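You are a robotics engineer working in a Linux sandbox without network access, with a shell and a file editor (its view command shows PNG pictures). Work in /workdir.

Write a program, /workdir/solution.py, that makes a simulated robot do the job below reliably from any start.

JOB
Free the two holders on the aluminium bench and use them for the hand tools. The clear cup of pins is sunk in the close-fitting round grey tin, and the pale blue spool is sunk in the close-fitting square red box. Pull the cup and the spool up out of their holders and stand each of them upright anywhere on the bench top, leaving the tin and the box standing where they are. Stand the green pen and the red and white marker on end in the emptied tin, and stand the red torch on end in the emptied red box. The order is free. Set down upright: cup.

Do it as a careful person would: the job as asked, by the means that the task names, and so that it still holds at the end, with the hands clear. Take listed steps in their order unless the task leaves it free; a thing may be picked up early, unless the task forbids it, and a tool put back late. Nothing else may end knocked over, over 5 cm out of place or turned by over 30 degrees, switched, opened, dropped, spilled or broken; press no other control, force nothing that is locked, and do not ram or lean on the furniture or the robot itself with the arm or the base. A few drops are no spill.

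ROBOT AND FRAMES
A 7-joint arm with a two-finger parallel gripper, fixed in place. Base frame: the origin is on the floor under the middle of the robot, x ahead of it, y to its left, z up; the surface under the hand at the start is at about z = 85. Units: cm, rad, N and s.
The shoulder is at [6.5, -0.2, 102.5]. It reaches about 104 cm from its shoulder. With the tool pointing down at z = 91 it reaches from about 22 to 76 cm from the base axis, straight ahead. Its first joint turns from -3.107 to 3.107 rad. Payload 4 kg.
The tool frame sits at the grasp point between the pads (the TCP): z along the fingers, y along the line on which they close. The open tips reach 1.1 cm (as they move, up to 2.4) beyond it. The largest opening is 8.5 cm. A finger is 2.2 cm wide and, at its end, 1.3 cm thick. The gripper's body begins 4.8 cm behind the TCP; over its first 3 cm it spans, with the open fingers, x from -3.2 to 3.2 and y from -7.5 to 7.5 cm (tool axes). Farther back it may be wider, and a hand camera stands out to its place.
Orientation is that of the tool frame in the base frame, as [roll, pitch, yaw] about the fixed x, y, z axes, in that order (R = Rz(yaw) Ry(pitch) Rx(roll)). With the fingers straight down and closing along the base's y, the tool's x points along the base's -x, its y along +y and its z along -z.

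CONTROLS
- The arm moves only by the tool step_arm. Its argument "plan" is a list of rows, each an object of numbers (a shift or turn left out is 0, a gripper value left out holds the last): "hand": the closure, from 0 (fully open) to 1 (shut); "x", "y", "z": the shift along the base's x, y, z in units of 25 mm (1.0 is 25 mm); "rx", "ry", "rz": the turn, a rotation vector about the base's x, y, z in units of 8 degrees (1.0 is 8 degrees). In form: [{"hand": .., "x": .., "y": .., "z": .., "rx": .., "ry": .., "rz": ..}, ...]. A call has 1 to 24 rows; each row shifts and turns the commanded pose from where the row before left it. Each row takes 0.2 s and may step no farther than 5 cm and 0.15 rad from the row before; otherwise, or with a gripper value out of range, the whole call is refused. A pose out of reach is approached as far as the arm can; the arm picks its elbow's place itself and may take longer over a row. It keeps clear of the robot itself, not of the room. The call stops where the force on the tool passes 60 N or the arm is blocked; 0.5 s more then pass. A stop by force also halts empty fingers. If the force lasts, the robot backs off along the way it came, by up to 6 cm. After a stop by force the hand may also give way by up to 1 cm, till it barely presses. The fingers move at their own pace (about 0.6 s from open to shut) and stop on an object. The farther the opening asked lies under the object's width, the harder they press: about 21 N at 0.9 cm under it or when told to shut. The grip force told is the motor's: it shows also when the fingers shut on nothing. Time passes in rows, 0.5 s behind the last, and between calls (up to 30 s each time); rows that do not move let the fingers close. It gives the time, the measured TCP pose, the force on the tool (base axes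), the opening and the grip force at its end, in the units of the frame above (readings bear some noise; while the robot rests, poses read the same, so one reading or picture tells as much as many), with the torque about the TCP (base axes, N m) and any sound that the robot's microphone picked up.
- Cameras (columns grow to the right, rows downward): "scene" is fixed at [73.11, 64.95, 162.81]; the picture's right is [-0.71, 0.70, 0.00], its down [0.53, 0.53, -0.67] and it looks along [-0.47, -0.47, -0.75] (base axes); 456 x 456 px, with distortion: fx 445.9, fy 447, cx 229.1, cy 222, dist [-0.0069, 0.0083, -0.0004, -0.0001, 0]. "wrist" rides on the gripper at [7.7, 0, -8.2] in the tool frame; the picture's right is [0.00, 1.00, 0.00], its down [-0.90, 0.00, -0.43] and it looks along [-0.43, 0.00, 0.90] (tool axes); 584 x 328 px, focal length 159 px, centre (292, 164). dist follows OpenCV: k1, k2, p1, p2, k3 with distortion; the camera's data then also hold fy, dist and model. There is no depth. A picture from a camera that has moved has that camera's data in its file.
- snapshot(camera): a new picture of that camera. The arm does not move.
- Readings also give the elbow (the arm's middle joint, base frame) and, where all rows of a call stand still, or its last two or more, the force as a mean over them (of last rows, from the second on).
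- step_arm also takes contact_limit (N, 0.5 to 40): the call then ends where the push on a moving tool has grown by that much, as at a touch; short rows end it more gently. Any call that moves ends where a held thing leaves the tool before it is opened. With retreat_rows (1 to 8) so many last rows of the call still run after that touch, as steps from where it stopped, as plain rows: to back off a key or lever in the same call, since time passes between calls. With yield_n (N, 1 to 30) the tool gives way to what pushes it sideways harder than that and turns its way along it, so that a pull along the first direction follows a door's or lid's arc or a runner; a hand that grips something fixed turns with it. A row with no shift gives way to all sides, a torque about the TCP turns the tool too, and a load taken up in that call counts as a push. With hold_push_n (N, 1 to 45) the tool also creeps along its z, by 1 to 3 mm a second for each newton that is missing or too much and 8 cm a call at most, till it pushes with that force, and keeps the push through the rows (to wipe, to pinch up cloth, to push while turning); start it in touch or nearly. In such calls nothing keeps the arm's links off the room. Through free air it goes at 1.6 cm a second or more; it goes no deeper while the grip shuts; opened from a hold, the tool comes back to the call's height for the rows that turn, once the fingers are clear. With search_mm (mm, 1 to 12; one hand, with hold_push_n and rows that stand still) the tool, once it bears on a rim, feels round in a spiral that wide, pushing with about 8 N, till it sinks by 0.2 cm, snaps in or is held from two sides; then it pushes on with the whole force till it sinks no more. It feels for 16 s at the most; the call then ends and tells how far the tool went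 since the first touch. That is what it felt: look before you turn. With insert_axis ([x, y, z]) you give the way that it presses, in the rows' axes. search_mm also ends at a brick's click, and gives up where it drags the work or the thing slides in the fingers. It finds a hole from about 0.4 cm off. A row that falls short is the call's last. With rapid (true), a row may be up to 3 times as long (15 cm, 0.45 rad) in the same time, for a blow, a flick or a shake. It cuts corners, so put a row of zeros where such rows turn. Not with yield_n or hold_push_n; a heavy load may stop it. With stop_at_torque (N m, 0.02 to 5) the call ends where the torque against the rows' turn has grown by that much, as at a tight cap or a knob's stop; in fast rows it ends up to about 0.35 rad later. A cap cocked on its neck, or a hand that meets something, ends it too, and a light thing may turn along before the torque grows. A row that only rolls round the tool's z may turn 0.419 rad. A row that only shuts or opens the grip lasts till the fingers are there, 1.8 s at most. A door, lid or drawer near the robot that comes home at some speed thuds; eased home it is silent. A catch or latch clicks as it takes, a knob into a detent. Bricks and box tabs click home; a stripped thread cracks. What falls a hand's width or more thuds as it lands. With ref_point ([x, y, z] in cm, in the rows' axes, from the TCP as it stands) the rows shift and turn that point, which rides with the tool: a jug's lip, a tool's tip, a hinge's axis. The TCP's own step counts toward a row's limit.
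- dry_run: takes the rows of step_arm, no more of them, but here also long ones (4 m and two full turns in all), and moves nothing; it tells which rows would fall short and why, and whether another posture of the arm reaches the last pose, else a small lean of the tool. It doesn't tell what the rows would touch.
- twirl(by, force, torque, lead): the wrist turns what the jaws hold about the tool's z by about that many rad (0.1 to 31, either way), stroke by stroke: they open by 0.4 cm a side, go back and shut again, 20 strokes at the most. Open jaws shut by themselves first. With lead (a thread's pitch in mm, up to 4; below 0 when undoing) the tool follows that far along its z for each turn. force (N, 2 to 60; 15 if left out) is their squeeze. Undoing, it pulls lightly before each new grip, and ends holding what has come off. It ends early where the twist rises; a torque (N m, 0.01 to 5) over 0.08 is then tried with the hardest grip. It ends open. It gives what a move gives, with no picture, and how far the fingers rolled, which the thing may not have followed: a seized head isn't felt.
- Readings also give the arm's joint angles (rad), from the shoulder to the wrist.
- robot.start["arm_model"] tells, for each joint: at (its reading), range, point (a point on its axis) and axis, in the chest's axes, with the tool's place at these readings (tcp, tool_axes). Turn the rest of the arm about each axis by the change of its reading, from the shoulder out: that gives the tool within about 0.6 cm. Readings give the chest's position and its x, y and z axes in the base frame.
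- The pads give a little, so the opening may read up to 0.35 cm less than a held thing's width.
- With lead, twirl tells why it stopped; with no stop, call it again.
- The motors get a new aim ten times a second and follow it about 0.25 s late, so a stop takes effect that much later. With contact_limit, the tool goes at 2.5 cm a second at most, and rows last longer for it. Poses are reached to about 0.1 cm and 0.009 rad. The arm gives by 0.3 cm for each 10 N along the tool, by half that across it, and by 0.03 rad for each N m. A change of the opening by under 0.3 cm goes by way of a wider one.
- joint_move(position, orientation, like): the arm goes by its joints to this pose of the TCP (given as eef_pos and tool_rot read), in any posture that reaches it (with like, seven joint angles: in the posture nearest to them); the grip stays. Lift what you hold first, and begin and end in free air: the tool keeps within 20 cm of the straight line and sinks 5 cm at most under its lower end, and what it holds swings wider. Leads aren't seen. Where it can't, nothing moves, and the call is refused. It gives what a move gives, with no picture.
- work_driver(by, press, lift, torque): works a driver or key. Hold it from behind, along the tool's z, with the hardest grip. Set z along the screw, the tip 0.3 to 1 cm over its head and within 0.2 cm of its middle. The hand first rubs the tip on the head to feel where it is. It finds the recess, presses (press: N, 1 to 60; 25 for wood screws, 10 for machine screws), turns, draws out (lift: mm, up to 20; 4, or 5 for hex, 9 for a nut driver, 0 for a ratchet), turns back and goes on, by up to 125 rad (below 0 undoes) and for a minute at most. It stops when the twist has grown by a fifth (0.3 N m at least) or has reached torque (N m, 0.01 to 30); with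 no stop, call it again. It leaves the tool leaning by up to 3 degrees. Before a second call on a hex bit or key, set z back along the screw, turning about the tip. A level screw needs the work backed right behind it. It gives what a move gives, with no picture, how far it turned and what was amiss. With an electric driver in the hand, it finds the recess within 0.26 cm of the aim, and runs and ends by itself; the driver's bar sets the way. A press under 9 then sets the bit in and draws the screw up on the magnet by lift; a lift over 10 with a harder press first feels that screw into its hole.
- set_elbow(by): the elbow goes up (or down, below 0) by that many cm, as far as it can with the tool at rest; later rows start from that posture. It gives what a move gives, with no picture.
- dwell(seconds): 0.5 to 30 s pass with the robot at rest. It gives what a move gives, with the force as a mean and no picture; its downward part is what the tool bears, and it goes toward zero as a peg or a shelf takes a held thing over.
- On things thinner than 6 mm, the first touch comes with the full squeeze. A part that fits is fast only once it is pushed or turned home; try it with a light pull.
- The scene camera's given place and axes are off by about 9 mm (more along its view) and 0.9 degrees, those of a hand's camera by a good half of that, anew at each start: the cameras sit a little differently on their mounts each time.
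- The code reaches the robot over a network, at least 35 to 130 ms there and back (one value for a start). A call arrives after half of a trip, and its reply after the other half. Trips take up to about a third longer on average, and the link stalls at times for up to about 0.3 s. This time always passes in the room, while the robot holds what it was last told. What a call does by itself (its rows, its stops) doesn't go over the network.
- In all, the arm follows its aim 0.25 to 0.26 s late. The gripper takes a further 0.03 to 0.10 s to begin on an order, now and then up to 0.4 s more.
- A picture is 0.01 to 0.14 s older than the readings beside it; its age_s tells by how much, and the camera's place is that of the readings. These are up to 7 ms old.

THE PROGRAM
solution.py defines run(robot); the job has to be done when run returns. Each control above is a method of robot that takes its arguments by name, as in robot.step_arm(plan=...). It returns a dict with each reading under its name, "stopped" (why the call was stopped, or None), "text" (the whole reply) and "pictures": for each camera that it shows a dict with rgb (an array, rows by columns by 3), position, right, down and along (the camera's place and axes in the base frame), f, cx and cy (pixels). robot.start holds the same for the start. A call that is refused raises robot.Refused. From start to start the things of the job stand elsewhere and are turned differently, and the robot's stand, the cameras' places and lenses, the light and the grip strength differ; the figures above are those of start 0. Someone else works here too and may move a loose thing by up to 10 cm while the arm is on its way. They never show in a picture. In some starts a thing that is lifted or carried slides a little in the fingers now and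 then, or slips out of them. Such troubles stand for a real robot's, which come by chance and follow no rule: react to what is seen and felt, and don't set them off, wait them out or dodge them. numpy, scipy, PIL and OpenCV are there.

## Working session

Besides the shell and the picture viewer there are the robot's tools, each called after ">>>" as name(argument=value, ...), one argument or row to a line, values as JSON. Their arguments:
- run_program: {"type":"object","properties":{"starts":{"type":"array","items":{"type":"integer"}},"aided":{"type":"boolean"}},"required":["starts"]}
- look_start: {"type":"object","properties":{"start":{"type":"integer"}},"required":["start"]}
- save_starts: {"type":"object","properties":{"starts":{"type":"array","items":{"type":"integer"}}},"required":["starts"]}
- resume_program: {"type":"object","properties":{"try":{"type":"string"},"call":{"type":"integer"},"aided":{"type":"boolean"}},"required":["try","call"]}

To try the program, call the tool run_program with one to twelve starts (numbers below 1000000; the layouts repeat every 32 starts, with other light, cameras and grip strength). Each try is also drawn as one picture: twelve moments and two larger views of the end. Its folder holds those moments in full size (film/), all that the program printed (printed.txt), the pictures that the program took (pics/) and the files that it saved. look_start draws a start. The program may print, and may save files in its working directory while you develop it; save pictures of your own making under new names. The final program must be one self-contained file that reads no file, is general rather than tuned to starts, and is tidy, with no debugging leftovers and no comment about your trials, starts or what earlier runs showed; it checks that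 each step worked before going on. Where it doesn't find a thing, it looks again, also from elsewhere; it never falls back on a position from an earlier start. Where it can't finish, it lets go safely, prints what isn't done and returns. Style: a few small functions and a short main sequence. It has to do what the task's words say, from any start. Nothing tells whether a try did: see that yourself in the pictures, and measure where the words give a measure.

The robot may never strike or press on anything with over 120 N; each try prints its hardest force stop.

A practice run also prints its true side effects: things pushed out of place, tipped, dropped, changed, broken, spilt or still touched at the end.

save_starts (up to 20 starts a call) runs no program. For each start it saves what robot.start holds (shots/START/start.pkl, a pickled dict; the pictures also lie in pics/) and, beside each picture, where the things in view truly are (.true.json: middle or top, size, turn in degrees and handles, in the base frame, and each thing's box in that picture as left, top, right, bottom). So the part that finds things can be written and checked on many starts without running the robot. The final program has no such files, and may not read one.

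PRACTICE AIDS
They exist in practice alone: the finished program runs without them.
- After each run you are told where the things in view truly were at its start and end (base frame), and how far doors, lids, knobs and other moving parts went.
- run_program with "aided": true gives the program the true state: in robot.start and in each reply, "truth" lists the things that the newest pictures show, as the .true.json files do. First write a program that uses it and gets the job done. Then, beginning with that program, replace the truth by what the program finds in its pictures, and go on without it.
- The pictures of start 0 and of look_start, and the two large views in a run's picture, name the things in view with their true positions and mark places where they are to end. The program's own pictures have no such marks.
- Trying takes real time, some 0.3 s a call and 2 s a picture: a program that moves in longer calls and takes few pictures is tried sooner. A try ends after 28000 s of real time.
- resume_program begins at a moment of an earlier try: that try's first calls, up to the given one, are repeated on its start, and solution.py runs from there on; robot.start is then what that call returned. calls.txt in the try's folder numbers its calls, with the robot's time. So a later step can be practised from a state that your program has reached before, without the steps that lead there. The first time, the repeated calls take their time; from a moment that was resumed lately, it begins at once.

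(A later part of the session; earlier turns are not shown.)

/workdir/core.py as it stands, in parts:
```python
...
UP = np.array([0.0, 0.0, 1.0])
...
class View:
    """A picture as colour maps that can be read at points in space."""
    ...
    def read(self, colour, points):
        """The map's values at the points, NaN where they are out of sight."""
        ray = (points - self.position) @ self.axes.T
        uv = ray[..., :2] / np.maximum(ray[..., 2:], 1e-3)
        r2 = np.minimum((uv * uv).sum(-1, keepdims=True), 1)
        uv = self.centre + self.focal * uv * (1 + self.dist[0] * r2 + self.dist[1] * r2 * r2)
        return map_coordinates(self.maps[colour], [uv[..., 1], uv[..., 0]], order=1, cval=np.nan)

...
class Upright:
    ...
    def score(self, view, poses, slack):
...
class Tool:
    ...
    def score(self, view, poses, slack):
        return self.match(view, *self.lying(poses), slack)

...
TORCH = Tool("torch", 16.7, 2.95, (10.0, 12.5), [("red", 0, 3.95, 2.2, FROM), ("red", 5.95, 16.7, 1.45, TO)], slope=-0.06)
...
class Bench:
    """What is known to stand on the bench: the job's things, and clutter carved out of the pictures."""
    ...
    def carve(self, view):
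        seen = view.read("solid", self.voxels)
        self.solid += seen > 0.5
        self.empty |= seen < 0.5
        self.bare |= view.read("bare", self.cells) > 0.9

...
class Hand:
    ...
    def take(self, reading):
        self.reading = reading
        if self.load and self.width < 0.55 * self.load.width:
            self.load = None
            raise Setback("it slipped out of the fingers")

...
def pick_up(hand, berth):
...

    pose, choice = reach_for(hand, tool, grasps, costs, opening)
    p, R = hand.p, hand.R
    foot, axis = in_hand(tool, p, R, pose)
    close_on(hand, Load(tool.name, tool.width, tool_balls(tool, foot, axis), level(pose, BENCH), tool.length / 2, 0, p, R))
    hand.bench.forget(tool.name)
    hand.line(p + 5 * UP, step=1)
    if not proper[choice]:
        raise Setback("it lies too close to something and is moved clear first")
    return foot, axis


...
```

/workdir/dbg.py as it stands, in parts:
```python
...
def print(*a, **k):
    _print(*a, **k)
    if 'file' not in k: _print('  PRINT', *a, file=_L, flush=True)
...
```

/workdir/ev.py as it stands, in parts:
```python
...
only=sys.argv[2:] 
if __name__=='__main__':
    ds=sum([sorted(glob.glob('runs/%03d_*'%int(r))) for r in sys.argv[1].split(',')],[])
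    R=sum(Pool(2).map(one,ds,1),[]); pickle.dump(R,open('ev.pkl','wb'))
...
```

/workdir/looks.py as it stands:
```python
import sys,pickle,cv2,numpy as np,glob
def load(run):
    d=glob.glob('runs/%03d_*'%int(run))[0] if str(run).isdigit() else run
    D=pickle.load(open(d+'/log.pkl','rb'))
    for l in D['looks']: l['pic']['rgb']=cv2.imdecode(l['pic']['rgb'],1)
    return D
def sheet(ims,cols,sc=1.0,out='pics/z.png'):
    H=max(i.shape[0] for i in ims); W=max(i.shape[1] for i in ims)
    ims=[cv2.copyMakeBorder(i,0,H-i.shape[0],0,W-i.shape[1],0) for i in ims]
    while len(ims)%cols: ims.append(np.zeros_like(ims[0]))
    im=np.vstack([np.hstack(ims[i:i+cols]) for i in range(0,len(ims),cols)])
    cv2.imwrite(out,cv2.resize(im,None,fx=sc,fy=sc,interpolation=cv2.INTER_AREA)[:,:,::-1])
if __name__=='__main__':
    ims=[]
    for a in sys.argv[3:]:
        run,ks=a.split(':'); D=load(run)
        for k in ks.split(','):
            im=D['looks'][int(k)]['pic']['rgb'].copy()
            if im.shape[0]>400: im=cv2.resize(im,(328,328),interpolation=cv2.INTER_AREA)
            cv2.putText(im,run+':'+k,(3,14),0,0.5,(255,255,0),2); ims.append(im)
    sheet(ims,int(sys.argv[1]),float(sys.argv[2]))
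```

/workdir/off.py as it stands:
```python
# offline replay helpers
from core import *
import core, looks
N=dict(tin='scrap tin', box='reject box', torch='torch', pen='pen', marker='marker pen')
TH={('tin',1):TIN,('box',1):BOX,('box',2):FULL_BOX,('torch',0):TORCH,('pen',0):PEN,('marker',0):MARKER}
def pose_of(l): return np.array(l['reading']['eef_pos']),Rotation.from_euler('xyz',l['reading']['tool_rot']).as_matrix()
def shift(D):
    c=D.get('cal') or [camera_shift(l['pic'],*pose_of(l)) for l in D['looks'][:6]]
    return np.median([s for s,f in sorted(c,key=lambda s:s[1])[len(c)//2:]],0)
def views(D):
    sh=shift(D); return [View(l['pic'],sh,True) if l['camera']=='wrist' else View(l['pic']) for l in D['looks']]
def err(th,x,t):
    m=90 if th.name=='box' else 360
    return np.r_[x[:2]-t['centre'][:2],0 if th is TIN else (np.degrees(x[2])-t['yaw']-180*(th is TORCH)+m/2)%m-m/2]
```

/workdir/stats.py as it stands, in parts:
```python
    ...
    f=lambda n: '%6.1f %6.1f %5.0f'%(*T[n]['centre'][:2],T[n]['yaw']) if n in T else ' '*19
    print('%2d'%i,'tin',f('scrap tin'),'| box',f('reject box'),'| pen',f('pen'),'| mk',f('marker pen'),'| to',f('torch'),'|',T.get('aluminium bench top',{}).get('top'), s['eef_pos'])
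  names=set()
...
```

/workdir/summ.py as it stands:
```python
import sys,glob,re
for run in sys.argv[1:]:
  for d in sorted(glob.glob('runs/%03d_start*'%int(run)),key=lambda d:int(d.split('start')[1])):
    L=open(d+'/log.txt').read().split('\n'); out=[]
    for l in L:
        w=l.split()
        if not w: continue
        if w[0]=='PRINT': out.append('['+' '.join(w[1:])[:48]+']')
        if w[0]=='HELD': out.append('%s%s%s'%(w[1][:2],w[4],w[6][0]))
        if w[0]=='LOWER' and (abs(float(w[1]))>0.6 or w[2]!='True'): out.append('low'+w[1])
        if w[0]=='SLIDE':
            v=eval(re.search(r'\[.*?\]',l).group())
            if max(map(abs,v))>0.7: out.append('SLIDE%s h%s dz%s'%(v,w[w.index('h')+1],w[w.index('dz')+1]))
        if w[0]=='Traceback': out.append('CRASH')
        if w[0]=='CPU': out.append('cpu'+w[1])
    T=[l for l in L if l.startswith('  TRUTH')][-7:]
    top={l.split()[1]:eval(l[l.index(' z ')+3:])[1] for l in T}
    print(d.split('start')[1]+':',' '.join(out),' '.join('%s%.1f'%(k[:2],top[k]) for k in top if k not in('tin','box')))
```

```bash
cd /workdir; python summ.py 14 | sed 's/it lies too close to something and is mo/aux/g; s/it slipped out of the fingers/slip/g'; for s in 3 7 2 13; do echo == $s; awk '/HELD/{buf=$0; on=1; next} on{buf=buf"\n"$0} /PRINT/&&on{ if($0~/slipped|did not reach/) print buf; on=0} /LOWER.*True/{on=0}' runs/014_start$s/log.txt | grep -v "INHAND" | sed 's/ q \[[^]]*\]//; s/LIKE.*//' | cut -c1-125; done
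```

```text
2: cu0- sp1- low0.81 to30d [torch: slip] to30d [pen: the pen could not be reached] [pen: the pen could not be reached] [pen: the pen could not be reached] [pen: the pen could not be reached] ma0- [marker: aux] ma0- [marker: aux] low1.18 ma0- [pen: the pen could not be reached] [pen: the pen could not be reached] [pen: the pen could not be reached] [pen: the pen could not be reached] [Not put in place: pen.] cpu299 cu93.5 sp94.5 to102.1 pe86.0 ma98.9
3: cu0- sp0- [spool: slip] to10d pe20u [pen: slip] pe20u low5.75 [pen: it did not reach the bottom of the tin] pe20d ma10d [marker: slip] ma20d [Not put in place: spool.] cpu117 cu93.5 sp93.2 to102.1 pe99.6 ma98.9
7: cu0- low0.96 sp0- [spool: slip] sp0- to10d pe20d [pen: slip] pe20d [pen: slip] pe0- [pen: slip] pe0- ma20d [Done.] cpu132 cu93.5 sp94.5 to102.1 pe99.5 ma98.9
8: cu0- sp10u to20u pe10d ma10d [Done.] cpu60 cu93.5 sp94.5 to102.1 pe99.5 ma98.9
9: cu0- sp0- to30d pe0- ma15d [marker: aux] ma30d [marker: aux] ma30d [marker: aux] ma30d [marker: aux] ma30d [marker: aux] ma30d [marker: aux] ma0- SLIDE[0.0, -0.0, 1.6] h4.1 dz-3.6 SLIDE[0.1, -0.0, 1.5] h13.7 dz-0.1 [Done.] cpu127 cu93.5 sp94.5 to102.1 pe96.5 ma99.0
12: cu0- sp20u to0- pe20d ma20d [Done.] cpu57 cu93.5 sp94.5 to102.1 pe99.5 ma98.9
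13: cu0- sp0- to10d low4.80 [torch: it did not reach the bottom of the box] [torch: the torch was not found] [torch: the torch was not found] [torch: the torch was not found] pe30u SLIDE[-3.3, -0.1, 3.6] h1.8 dz-5.6 [pen: slip] pe30u ma0- [marker: aux] ma10d [torch: the torch was not found] [torch: the torch was not found] [torch: the torch was not found] [torch: the torch was not found] [Not put in place: torch.] cpu205 cu93.5 sp94.5 to4.4 pe99.5 ma98.9
14: cu0- sp0- to30u pe30u [marker: the fingers did not close on it] ma20u [Done.] cpu70 cu93.5 sp94.5 to102.1 pe99.5 ma98.9
22: cu0- sp0- to30d pe20u ma20u [marker: it was not seen standing in the tin] [Done.] cpu57 cu93.5 sp94.5 to102.1 pe99.5 ma98.9
23: cu10u sp30u to10d SLIDE[-0.8, 0.0, -0.0] h17.1 dz-0.9 low0.63 pe0- ma0- [torch: the torch was not found] [Done.] cpu69 cu93.5 sp94.5 to102.1 pe99.4 ma98.9
29: cu0- sp0- to20d pe30d ma15u [marker: aux] ma15u [marker: aux] ma15u [marker: aux] ma15u [marker: aux] ma15u [marker: aux] ma15u [marker: aux] ma15u [marker: aux] ma15u [marker: aux] [Not put in place: marker.] cpu143 cu93.5 sp94.5 to102.1 pe99.5 ma86.8
31: cu0- sp0- to10d pe10d ma30d [Done.] cpu55 cu93.5 sp94.5 to102.1 pe99.5 ma98.9
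== 3
  HELD spool 6.68 tilt 0 cam -
     step 11 t95 [52.3, 35.3, 102.1] w 6.68 F [-0.0, -0.0, -2.0]  
     join 0 t96 [52.2, 35.3, 103.9] w 6.68 F [-0.0, -1.0, -1.0]  
     join 0 t98 [57.5, 16.0, 103.0] w 0.01 F [-0.0, 0.0, 1.0] the held thing left the tool; the commanded pose is now the  
  PRINT spool: it slipped out of the fingers
  HELD pen 0.91 tilt 20 cam up
     step 6 t232 [5.2, 53.9, 93.0] w 0.01 F [-0.0, -0.0, 0.0]  
  PRINT pen: it slipped out of the fingers
  HELD pen 0.91 tilt 20 cam up
     step 6 t296 [5.1, 54.9, 92.8] w 0.91 F [-0.0, 0.0, 0.0]  
  SLIDE pen [0.0, -0.2, -0.0] h 1.4 dz -0.7 fit [0.3, 0.7, -0.6] 0.13
     join 0 t297 [5.1, 55.7, 99.4] w 0.91 F [-0.0, -0.0, -1.0]  
     join 0 t301 [23.3, 47.4, 102.4] w 0.91 F [-0.0, 0.0, -0.0]  
     join 0 t304 [37.6, 40.1, 111.4] w 0.91 F [0.0, 0.0, 1.0]  
     join 0 t305 [37.6, 40.7, 107.4] w 0.91 F [0.0, -1.0, -1.0]  
  SLIDE pen [-0.2, -0.1, 0.1] h 14.3 dz -0.1 fit [-0.4, -1.1, 0.2] 0.28
     step 19 t309 [38.8, 40.0, 103.1] w 0.91 F [1.0, 0.0, 0.0] stopped in row 14: the force on the tool changed by as much  
  LOWER 5.75 False
  PRINT pen: it did not reach the bottom of the tin
  HELD marker 1.99 tilt 10 cam dn
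     step 5 t437 [17.2, 36.1, 92.7] w 0.0 F [-0.0, 0.0, 0.0]  
  PRINT marker: it slipped out of the fingers
== 7
  HELD spool 6.79 tilt 0 cam -
     step 11 t100 [58.1, 29.6, 99.2] w 0.0 F [0.0, 0.0, 1.0] stopped in row 9: the held thing left the tool; the commande 
  PRINT spool: it slipped out of the fingers
  HELD pen 0.88 tilt 20 cam dn
     step 5 t264 [28.9, 39.5, 92.9] w 0.0 F [-1.0, 0.0, -1.0]  
  PRINT pen: it slipped out of the fingers
  HELD pen 0.87 tilt 20 cam dn
     step 5 t332 [29.1, 38.8, 92.8] w 0.87 F [-1.0, -0.0, 0.0]  
  SLIDE pen [-0.4, 0.1, 0.2] h 1.0 dz -0.5 fit [0.3, -0.0, 0.3] 0.55
     join 0 t336 [31.0, 38.5, 95.8] w 0.87 F [1.0, -1.0, -0.0]  
     join 0 t339 [32.9, 38.4, 97.4] w 0.87 F [-1.0, 1.0, -0.0]  
     join 0 t343 [35.2, 38.4, 100.4] w 0.01 F [-0.0, -0.0, 0.0] the held thing left the tool; the commanded pose is now the  
  PRINT pen: it slipped out of the fingers
  HELD pen 0.94 tilt 0 cam -
     step 6 t391 [34.0, 40.6, 92.6] w 0.0 F [-0.0, 0.0, 0.0] stopped in row 6: the held thing left the tool; the commande 
  PRINT pen: it slipped out of the fingers
== 2
  HELD torch 3.02 tilt 30 cam dn
     step 5 t133 [27.5, 17.5, 92.9] w 0.0 F [0.0, 0.0, -1.0] stopped in row 5: the held thing left the tool; the commande 
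  PRINT torch: it slipped out of the fingers
== 13
  HELD torch 2.94 tilt 10 cam dn
     step 5 t141 [63.2, -12.4, 92.6] w 2.94 F [0.0, -0.0, -1.0]  
  SLIDE torch [0.0, 0.0, -0.2] h 5.3 dz -3.0 fit [-0.6, -1.3, 0.0] 0.72
     join 0 t143 [64.0, -12.5, 103.4] w 2.93 F [0.0, 0.0, -1.0]  
     join 0 t146 [75.5, -9.5, 100.0] w 2.93 F [0.0, -1.0, -2.0]  
     join 0 t150 [78.1, 3.5, 104.9] w 2.93 F [-1.0, 1.0, -1.0]  
     join 0 t153 [65.2, 20.4, 113.7] w 2.93 F [0.0, 0.0, -2.0]  
     join 0 t154 [66.2, 20.5, 104.3] w 2.93 F [-0.0, -0.0, -2.0]  
  SLIDE torch [0.1, 0.1, -0.0] h 17.2 dz -0.1 fit [-0.1, -1.5, 0.2] 0.65
     step 15 t158 [66.3, 20.5, 100.4] w 2.93 F [0.0, 0.0, 0.0] stopped in row 13: the force on the tool changed by as much  
  LOWER 4.80 False
  PRINT torch: it did not reach the bottom of the box
  HELD pen 0.91 tilt 30 cam up
     step 6 t353 [34.3, 16.6, 92.9] w 0.91 F [0.0, -0.0, 0.0]  
  SLIDE pen [-3.3, -0.1, 3.6] h 1.8 dz -5.6 fit [3.1, 7.0, 0.2] 0.36
     join 0 t354 [34.3, 16.6, 92.9] w 0.0 F [1.0, -0.0, 1.0] the held thing left the tool; the commanded pose is now the  
  PRINT pen: it slipped out of the fingers
```

```bash
cd /workdir && grep "FIND box\|TRUTH box" runs/014_start13/log.txt | head -6; grep -A13 "LOWER 4.80" runs/014_start13/log.txt | cut -c1-140; echo; grep "FIND tin\|TRUTH tin" runs/014_start3/log.txt | head -9| cut -c1-100; echo; grep -A22 -m1 "FIND pen look .* n 1" runs/014_start2/log.txt | grep -v "CAL\|grip"| cut -c1-120; echo; grep "FIND marker.* n 5" runs/014_start29/log.txt runs/014_start9/log.txt -h | cut -c1-60
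```

```text
  FIND box look 4 n 5 [67.9, 20.8, 0.8] fit 0.88 err [0.72, 0.26] 1 
  FIND box look 8 n 1 [67.0, 20.7, 0.8] fit 0.60 err [-0.15, 0.17] -1 
  FIND box look 9 n 1 [67.1, 20.7, 0.9] fit 0.59 err [-0.09, 0.17] 4 
  FIND box look 10 n 1 [67.1, 21.0, 0.8] fit 0.58 err [-0.12, 0.47] -0 
  TRUTH box [67.2, 20.5, 87.9] yaw -45.0 tilt 0 z [85.0, 90.7]
  FIND box look 20 n 5 [67.6, 20.8, 0.8] fit 0.92 err [0.4, 0.28] 1 
  LOWER 4.80 False
  PRINT torch: it did not reach the bottom of the box
     dwel 0 t161 [66.3, 20.5, 100.4] w 2.93 F [-1.0, -0.0, 0.0] q [0.1, 0.7, -0.1, 2.2, 0.4, -1.2, -0.0]  
     step 2 t162 [66.2, 20.5, 106.9] w 2.93 F [1.0, -0.0, -2.0] q [0.1, 0.5, -0.1, 2.2, 0.4, -1.0, -0.1]  
     join 0 t163 [65.8, 20.5, 110.6] w 2.93 F [0.0, 0.0, -2.0] q [0.1, 0.5, -0.1, 2.2, 0.4, -1.0, -0.1]  LIKE 0.01
     join 0 t166 [77.1, 3.8, 105.9] w 2.93 F [-0.0, 0.0, -2.0] q [-0.1, 0.5, -0.1, 1.8, 0.3, -0.4, -0.2]  LIKE 0.01
     join 0 t168 [77.8, -12.1, 100.4] w 2.93 F [-1.0, 0.0, -3.0] q [-0.2, 0.6, -0.1, 1.5, 0.2, 0.3, -0.2]  LIKE 0.04
     join 0 t171 [70.8, -21.7, 99.1] w 2.93 F [-1.0, -0.0, -2.0] q [-0.3, 0.7, -0.1, 1.1, 0.1, 1.0, -0.2]  LIKE 0.03
     join 0 t174 [60.4, -24.4, 101.0] w 2.93 F [-0.0, -0.0, -2.0] q [-0.5, 0.8, -0.0, 0.8, -0.0, 1.7, -0.3]  LIKE 0.04
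     join 0 t175 [60.0, -24.3, 95.7] w 2.93 F [-0.0, 1.0, -2.0] q [-0.4, 0.9, 0.0, 0.7, -0.1, 1.7, -0.3]  LIKE 0.01
     step 13 t178 [60.1, -24.4, 90.6] w 2.93 F [-0.0, -0.0, -2.0] q [-0.4, 0.9, 0.0, 0.9, -0.1, 1.5, -0.2]  
     step 24 t183 [60.0, -24.3, 87.6] w 2.93 F [1.0, -0.0, -2.0] q [-0.4, 0.9, 0.0, 0.9, -0.1, 1.4, -0.2] stopped in row 18: the force on th
  LOWER -0.10 True
     grip 0.36 t184 [60.0, -24.3, 87.6] w 5.44 F [1.0, 1.0, 1.0] q [-0.4, 0.9, 0.0, 0.9, -0.1, 1.4, -0.2]  heard: thud 

  FIND tin look 4 n 5 [37.2, 41.2, -0.0] fit 1.00 err [0.37, 0.16] 0 
  FIND tin look 5 n 1 [37.0, 41.1, -0.0] fit 0.87 err [0.21, 0.08] 0 
  FIND tin look 6 n 1 [36.9, 41.2, -0.1] fit 0.69 err [0.06, 0.18] 0 
  FIND tin look 7 n 1 [37.0, 41.4, 0.0] fit 0.73 err [0.21, 0.37] 0 
  TRUTH tin [36.8, 41.0, 88.5] yaw -45.0 tilt 0 z [85.0, 92.0]
  FIND tin look 14 n 5 [37.2, 41.1, -0.0] fit 1.00 err [0.44, 0.12] 0 
  TRUTH tin [36.8, 41.0, 88.5] yaw -45.0 tilt 0 z [85.0, 92.0]
  TRUTH tin [36.8, 41.0, 88.5] yaw -45.0 tilt 0 z [85.0, 92.0]
  FIND tin look 29 n 5 [37.2, 40.9, -0.0] fit 0.98 err [0.42, -0.06] 0 

  FIND pen look 24 n 1 [1.9, 46.4, 0.8] fit 0.62 err [-0.2, 0.14] 1 
     step 2 t244 [5.5, 49.9, 92.3] w 3.55 F [-0.0, -0.0, 1.0] q [1.4, 0.9, -0.0, 1.1, -0.3, 1.7, -0.6]  
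  FIND pen look 25 n 1 [2.9, 47.6, 3.9] fit 0.34 err [0.8, 1.34] -178 NONE
     step 2 t247 [5.7, 49.9, 99.8] w 3.55 F [-0.0, 0.0, 0.0] q [1.4, 0.8, -0.0, 0.9, -0.3, 1.8, -0.7]  
     join 0 t248 [5.6, 50.0, 99.8] w 3.55 F [-0.0, 1.0, 0.0] q [1.4, 0.8, -0.0, 0.9, -0.3, 1.8, -0.7]  LIKE 0.02
  FIND pen look 26 n 1 [2.0, 46.5, 0.8] fit 0.59 err [-0.13, 0.17] 0 
     step 2 t255 [5.6, 49.8, 92.3] w 3.55 F [-0.0, 0.0, -0.0] q [1.4, 0.9, -0.0, 1.1, -0.3, 1.6, -0.6]  
  FIND pen look 27 n 1 [1.9, 46.7, 0.7] fit 0.38 err [-0.17, 0.35] -2 NONE
     step 2 t258 [5.6, 50.0, 99.6] w 3.55 F [0.0, 0.0, -0.0] q [1.4, 0.8, -0.0, 0.9, -0.3, 1.8, -0.7]  
     join 0 t260 [5.6, 50.0, 99.7] w 3.55 F [-1.0, 1.0, 0.0] q [1.4, 0.8, -0.0, 0.9, -0.3, 1.8, -0.7]  LIKE 0.03
  FIND pen look 28 n 1 [1.9, 46.5, 0.8] fit 0.66 err [-0.18, 0.16] 0 
     step 2 t268 [5.4, 49.7, 92.3] w 3.56 F [-0.0, 1.0, 1.0] q [1.4, 0.9, -0.0, 1.1, -0.3, 1.7, -0.6]  
  FIND pen look 29 n 1 [1.9, 46.5, 0.7] fit 0.38 err [-0.17, 0.23] -1 NONE
     step 2 t270 [5.4, 50.0, 99.9] w 3.56 F [0.0, 0.0, -1.0] q [1.4, 0.8, -0.0, 0.9, -0.3, 1.8, -0.7]  
     join 0 t272 [5.6, 49.9, 99.8] w 3.56 F [-0.0, -0.0, -0.0] q [1.4, 0.8, -0.0, 0.9, -0.3, 1.8, -0.7]  LIKE 0.01
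  FIND pen look 30 n 1 [1.9, 46.4, 0.8] fit 0.61 err [-0.18, 0.14] 0 

  FIND marker look 4 n 5 [55.8, 51.1, 0.2] fit 0.84 err [0.0
  FIND marker look 31 n 5 [45.6, 61.1, 0.4] fit 0.85 err [0.
  FIND marker look 38 n 5 [52.5, 56.7, 0.3] fit 0.85 err [-0
  FIND marker look 45 n 5 [58.1, 51.2, 0.2] fit 0.90 err [-0
  FIND marker look 52 n 5 [52.5, 56.6, 0.3] fit 0.90 err [0.
  FIND marker look 59 n 5 [58.2, 50.8, 0.2] fit 0.87 err [0.
  FIND marker look 66 n 5 [52.6, 56.4, 0.3] fit 0.91 err [0.
  FIND marker look 73 n 5 [58.2, 50.7, 0.2] fit 0.83 err [-0
  FIND marker look 80 n 5 [52.6, 56.1, 0.3] fit 0.84 err [0.
  FIND marker look 4 n 5 [44.9, 61.1, 2.1] fit 0.91 err [-0.
  FIND marker look 29 n 5 [29.9, 69.6, 2.3] fit 0.95 err [-0
  FIND marker look 36 n 5 [37.7, 67.6, 2.2] fit 0.92 err [-0
  FIND marker look 43 n 5 [44.8, 63.6, 2.1] fit 0.84 err [-0
  FIND marker look 50 n 5 [51.9, 59.4, 2.0] fit 0.77 err [-0
  FIND marker look 57 n 5 [44.9, 63.6, 2.1] fit 0.92 err [-0
  FIND marker look 64 n 5 [37.9, 59.7, 2.2] fit 0.91 err [-0
```

```bash
cd /workdir && grep "TRUTH cup" runs/014_start3/log.txt; grep -B8 -A3 "LOWER 5.75" runs/014_start3/log.txt | cut -c1-150 | grep -v SLIDE; grep "TRUTH pen" runs/014_start9/log.txt | uniq | tail -4; cat > bare.py <<'EOF'
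import sys,glob,json
from off import *
def bench_truth(d):
    i=int(d.split('start')[1])%32
    import re
    D=looks.load(d)
    for l in D['looks']:
        t=l['truth'].get('aluminium bench top')
        if t: return D,np.array(t.get('top',t.get('centre'))[:2])
def draw(b,c,bare):
    im=np.zeros((270,250,3),np.uint8); px=lambda p:(int(2*(p[0]+25)),int(2*(92-p[1])))
    for p,x in zip(b.cells,bare): cv2.rectangle(im,px(p),tuple(np.add(px(p),2).tolist()),(200,200,200) if x else (60,60,60),-1)
    u,v=np.array([1,-1])/2**.5*60.35,np.array([1,1])/2**.5*37.85
    cv2.polylines(im,[np.array([px(c+a*u+e*v) for a,e in((1,1),(1,-1),(-1,-1),(-1,1))])],True,(255,0,0),1)
    return im
if __name__=='__main__':
    ims=[]
    for d in sorted(glob.glob('runs/%03d_*'%int(sys.argv[1]))):
        D,c=bench_truth(d); V=views(D); b=Bench()
        for v in V[:5]: b.carve(v)
        im=draw(b,c,b.bare); cv2.putText(im,d[14:],(3,14),0,0.5,(255,255,0),2); ims.append(im)
    looks.sheet(ims,6)
EOF
python bare.py 14
```

```text
  TRUTH cup [22.8, 55.1, 89.3] yaw -28.0 tilt 0 z [85.0, 93.5]
  TRUTH cup [22.8, 55.1, 89.3] yaw -28.0 tilt 0 z [85.0, 93.5]
  INHAND pen look 32 [0.3, 0.7, -0.6] fit 0.13 true off before [0.0, -0.2, -0.0] after [0.0, -0.2, -0.0] tilt 21 est 0
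     join 0 t297 [5.1, 55.7, 99.4] w 0.91 F [-0.0, -0.0, -1.0] q [1.5, 0.8, -0.1, 0.8, -0.1, 1.7, 2.7]  LIKE 0.02
     join 0 t301 [23.3, 47.4, 102.4] w 0.91 F [-0.0, 0.0, -0.0] q [1.5, 0.7, -0.0, 1.1, 0.4, 1.7, 1.9]  LIKE 0.02
     join 0 t304 [37.6, 40.1, 111.4] w 0.91 F [0.0, 0.0, 1.0] q [1.4, 0.6, 0.0, 1.3, 1.0, 1.7, 1.0]  LIKE 0.01
     join 0 t305 [37.6, 40.7, 107.4] w 0.91 F [0.0, -1.0, -1.0] q [1.4, 0.7, 0.0, 1.3, 1.0, 1.7, 1.0]  LIKE 0.00
  INHAND pen look 34 [-0.4, -1.1, 0.2] fit 0.28 true off before [-0.2, -0.1, 0.1] after [-0.2, -0.1, 0.1] tilt 83 est 81
     step 19 t309 [38.8, 40.0, 103.1] w 0.91 F [1.0, 0.0, 0.0] q [1.4, 0.7, 0.0, 1.4, 1.0, 1.6, 0.9] stopped in row 14: the force on the tool changed 
  LOWER 5.75 False
  PRINT pen: it did not reach the bottom of the tin
     dwel 0 t311 [38.8, 40.1, 103.1] w 0.91 F [-0.0, -0.0, -0.0] q [1.4, 0.7, 0.0, 1.4, 1.0, 1.6, 0.9]  
     step 1 t312 [38.8, 40.1, 106.9] w 0.91 F [-1.0, 0.0, 0.0] q [1.4, 0.7, 0.0, 1.3, 1.0, 1.6, 1.0]  
  TRUTH pen [40.8, 38.4, 92.4] yaw 119.0 tilt 79 z [85.3, 99.5]
  TRUTH pen [41.1, 34.4, 90.7] yaw -142.0 tilt 125 z [85.0, 96.5]
```

View /workdir/pics/z.png

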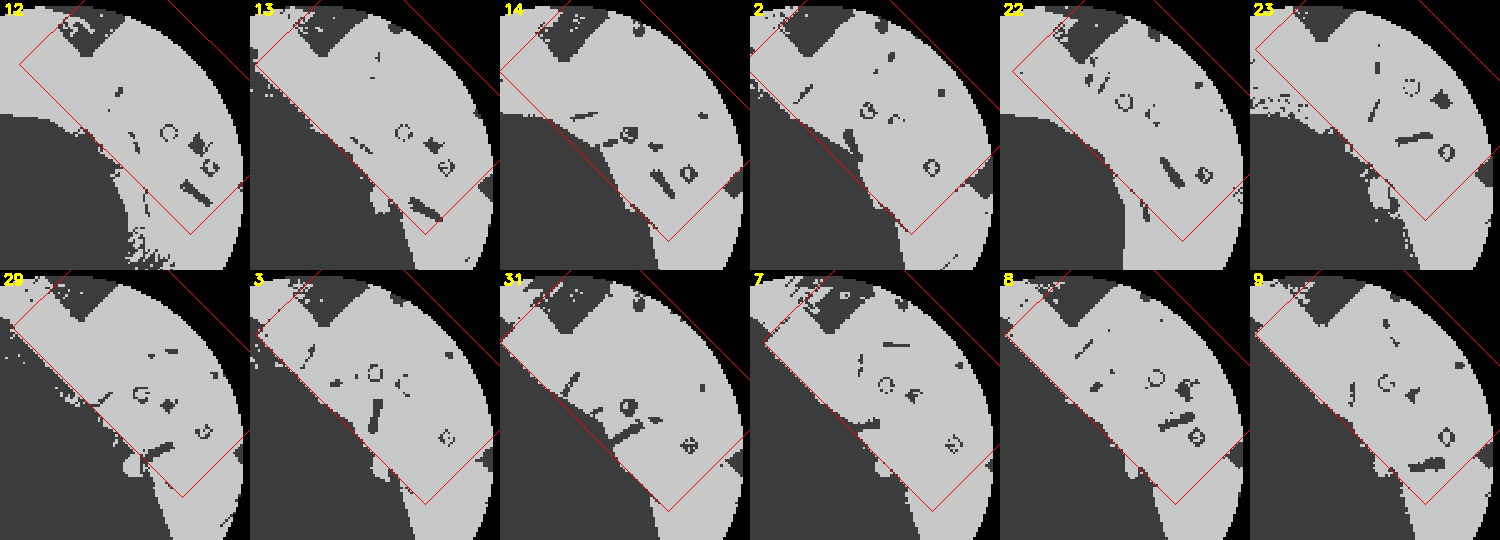

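```bash
cd /workdir && cat > bare2.py <<'EOF'
from bare import *
from scipy.ndimage import label
ims=[]
for d in sorted(glob.glob('runs/014_*')):
    D,c=bench_truth(d); V=views(D); b=Bench(); yes=0; no=0
    for v,l in list(zip(V,D['looks']))[:5]:
        rgb=l['pic']['rgb'].astype(np.float32)+8; r,g,bb=np.moveaxis(rgb,-1,0); grey=np.log(rgb.mean(-1)); value=rgb.max(-1)
        rough = cv2.morphologyEx(cv2.GaussianBlur(grey, (0, 0), 1), cv2.MORPH_GRADIENT, np.ones((3, 3)))
        tint=cv2.GaussianBlur(np.log(bb/r),(0,0),1); ref=np.median(tint[:150,200:384][value[:150,200:384]<245])
        if v is V[2]: print(d[14:],'ref %.2f'%ref, end=' ')
        odd=(rough>0.12)|((tint<ref-0.17)&(value<235))
        v.maps['odd']=odd+v.maps['solid']*0
        s=v.read('solid',b.cells); o=v.read('odd',b.cells)
        yes=yes+((s<.5)&(o<.1)); no=no+((s<.5)&(o>=.1))+0.5*(s>=.5)
    im=draw(b,c,yes>1.5*no); cv2.putText(im,d[14:],(3,14),0,0.5,(255,255,0),2); ims.append(im)
looks.sheet(ims,6)
EOF
python bare2.py
```

```text
12 ref 0.23 13 ref 0.21 14 ref 0.21 2 ref 0.21 22 ref 0.26 23 ref 0.21 29 ref 0.18 3 ref 0.21 31 ref 0.14 7 ref 0.18 8 ref 0.19 9 ref 0.19 
```

View /workdir/pics/z.png

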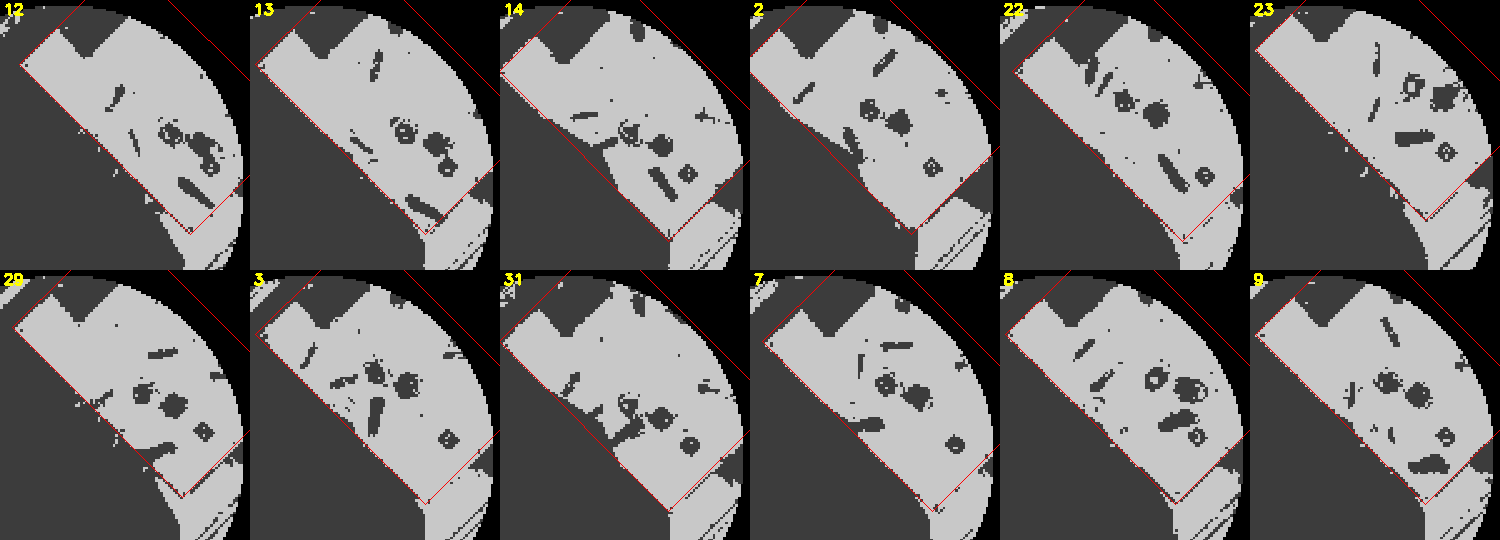

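```bash
cd /workdir && cat > held.py <<'EOF'
from off import *
import glob,sys
def cases(runs):
    for r in runs:
        for d in sorted(glob.glob('runs/%03d_*'%r)):
            D=looks.load(d)
            for k,l in enumerate(D['looks']):
                if l['camera']=='scene' and 'held' in l: yield d,D,k
if __name__=='__main__':
    ims=[]
    for d,D,k in cases([14]):
        l=D['looks'][k]; v=View(l['pic']); p,R=pose_of(l); ray=(p-5*UP-v.position)@v.axes.T; uv=v.centre+v.focal*ray[:2]/ray[2]
        im=cv2.resize(cv2.getRectSubPix(l['pic']['rgb'],(150,150),tuple(map(float,uv))),(180,180),interpolation=cv2.INTER_CUBIC)
        cv2.putText(im,d[14:]+l['held'][0],(3,14),0,0.5,(255,255,0),2); ims.append(im)
    looks.sheet(ims[:32],8)
EOF
python held.py
```

```text
(no output)
```

View /workdir/pics/z.png

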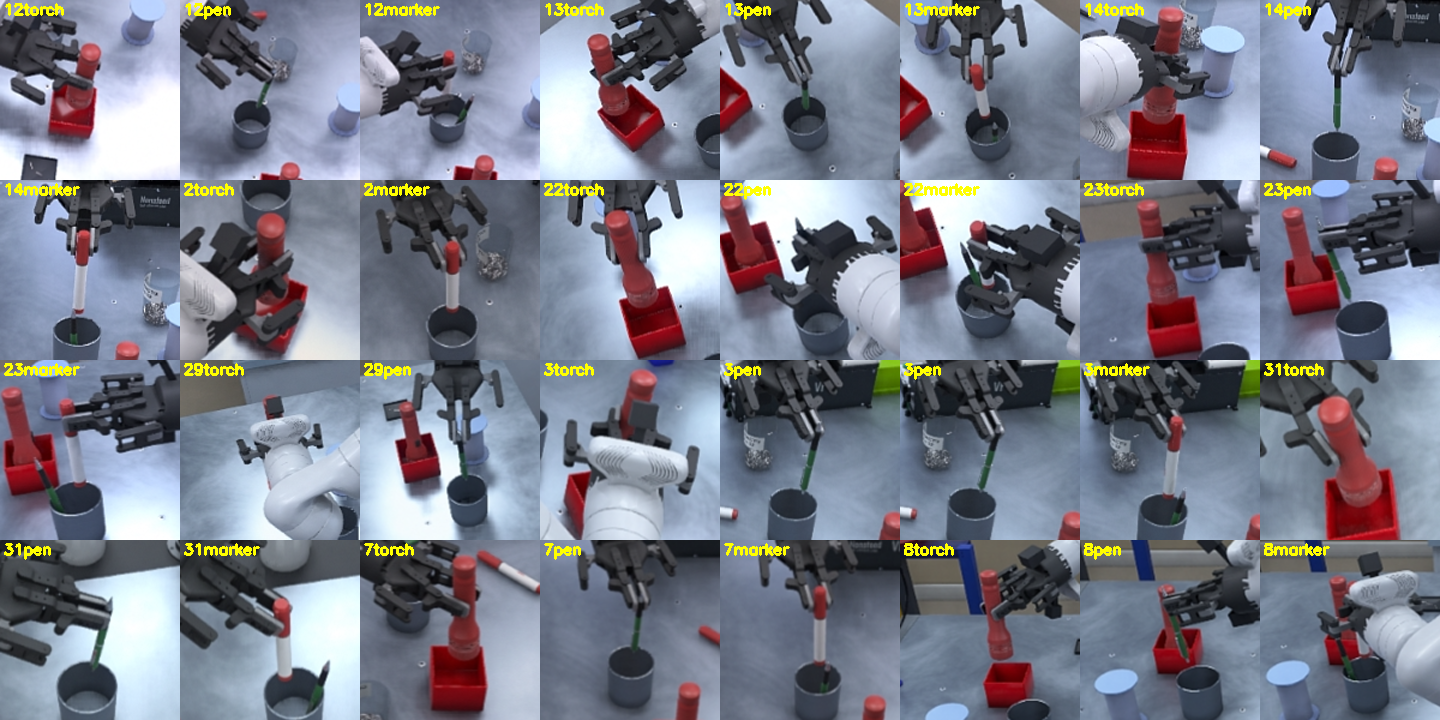

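```bash
cd /workdir && python looks.py 2 1 runs/014_start2:24,25; python - <<'EOF'
from off import *
import glob,re
for d in sorted(glob.glob('runs/014_*')):
    D=looks.load(d); sh=shift(D); L=[l for l in open(d+'/log.txt') if 'FIND' in l and ' n 1 ' in l]; o=[]
    for a,b in zip(L,L[1:]):
        wa,wb=a.split(),b.split()
        if wa[1]==wb[1] and int(wb[3])==int(wa[3])+1 and wa[1] in('pen','marker','torch') and 'NONE' not in a and len(o)<7:
            x=np.array(eval(re.search(r'\[.*?\]',a).group())); th=TH[wa[1],0]; v=View(D['looks'][int(wb[3])]['pic'],sh,True)
            t=D['looks'][int(wa[3])]['truth'][N[wa[1]]]; x=np.r_[t['centre'][:2],np.radians(t['yaw']+180*(th is TORCH))]+np.r_[eval(re.findall(r'\[.*?\]',a)[1]),0]
            o.append('%s %.2f/%s'%(wa[1][:2],th.score(v,x[None],.4)[0],wb[wb.index('fit')+1]))
    print(d[14:],*o,sep=' | ')
EOF
```

```text
12 | to 0.71/0.80 | pe 0.89/0.57 | ma 0.58/0.59
13 | to 0.73/0.85 | pe 0.79/0.61 | pe 0.81/0.60 | ma 0.85/0.83 | ma 0.56/0.67
14 | to 0.86/0.89 | pe 0.94/0.74 | ma 0.99/0.91 | ma 1.00/0.90
2 | to 0.93/0.94 | to 0.93/0.94 | pe 0.41/0.34 | pe 0.42/0.38 | pe 0.42/0.38 | pe 0.42/0.35 | pe 0.41/0.34
22 | to 0.86/0.97 | pe 0.70/0.58 | ma 0.99/0.98
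23 | to 0.84/0.83 | pe 0.89/0.53 | ma 0.69/0.65
29 | to 0.00/0.76 | to 0.75/0.94 | to 0.90/0.90 | pe 0.61/0.45 | ma 0.76/0.76 | ma 0.85/0.79 | ma 0.85/0.81
3 | to 0.00/0.66 | to 0.83/0.97 | to 0.94/0.96 | pe 0.89/0.73 | pe 0.92/0.63 | pe 0.84/0.50 | ma 0.61/0.68
31 | to 0.86/0.88 | pe 0.93/0.81 | ma 0.56/0.59
7 | to 0.91/0.95 | pe 0.87/0.67 | pe 0.88/0.66 | pe 0.93/0.62 | pe 0.96/0.65 | ma 0.63/0.61
8 | to 0.96/0.98 | pe -0.07/0.53 | pe -0.05/0.76 | pe 0.93/0.88 | pe 0.95/0.84 | ma 0.62/0.71
9 | to 0.95/0.96 | pe 0.90/0.54 | ma 0.93/0.67 | ma 0.93/0.72 | ma 0.92/0.83 | ma 0.93/0.74 | ma 0.82/0.57
```

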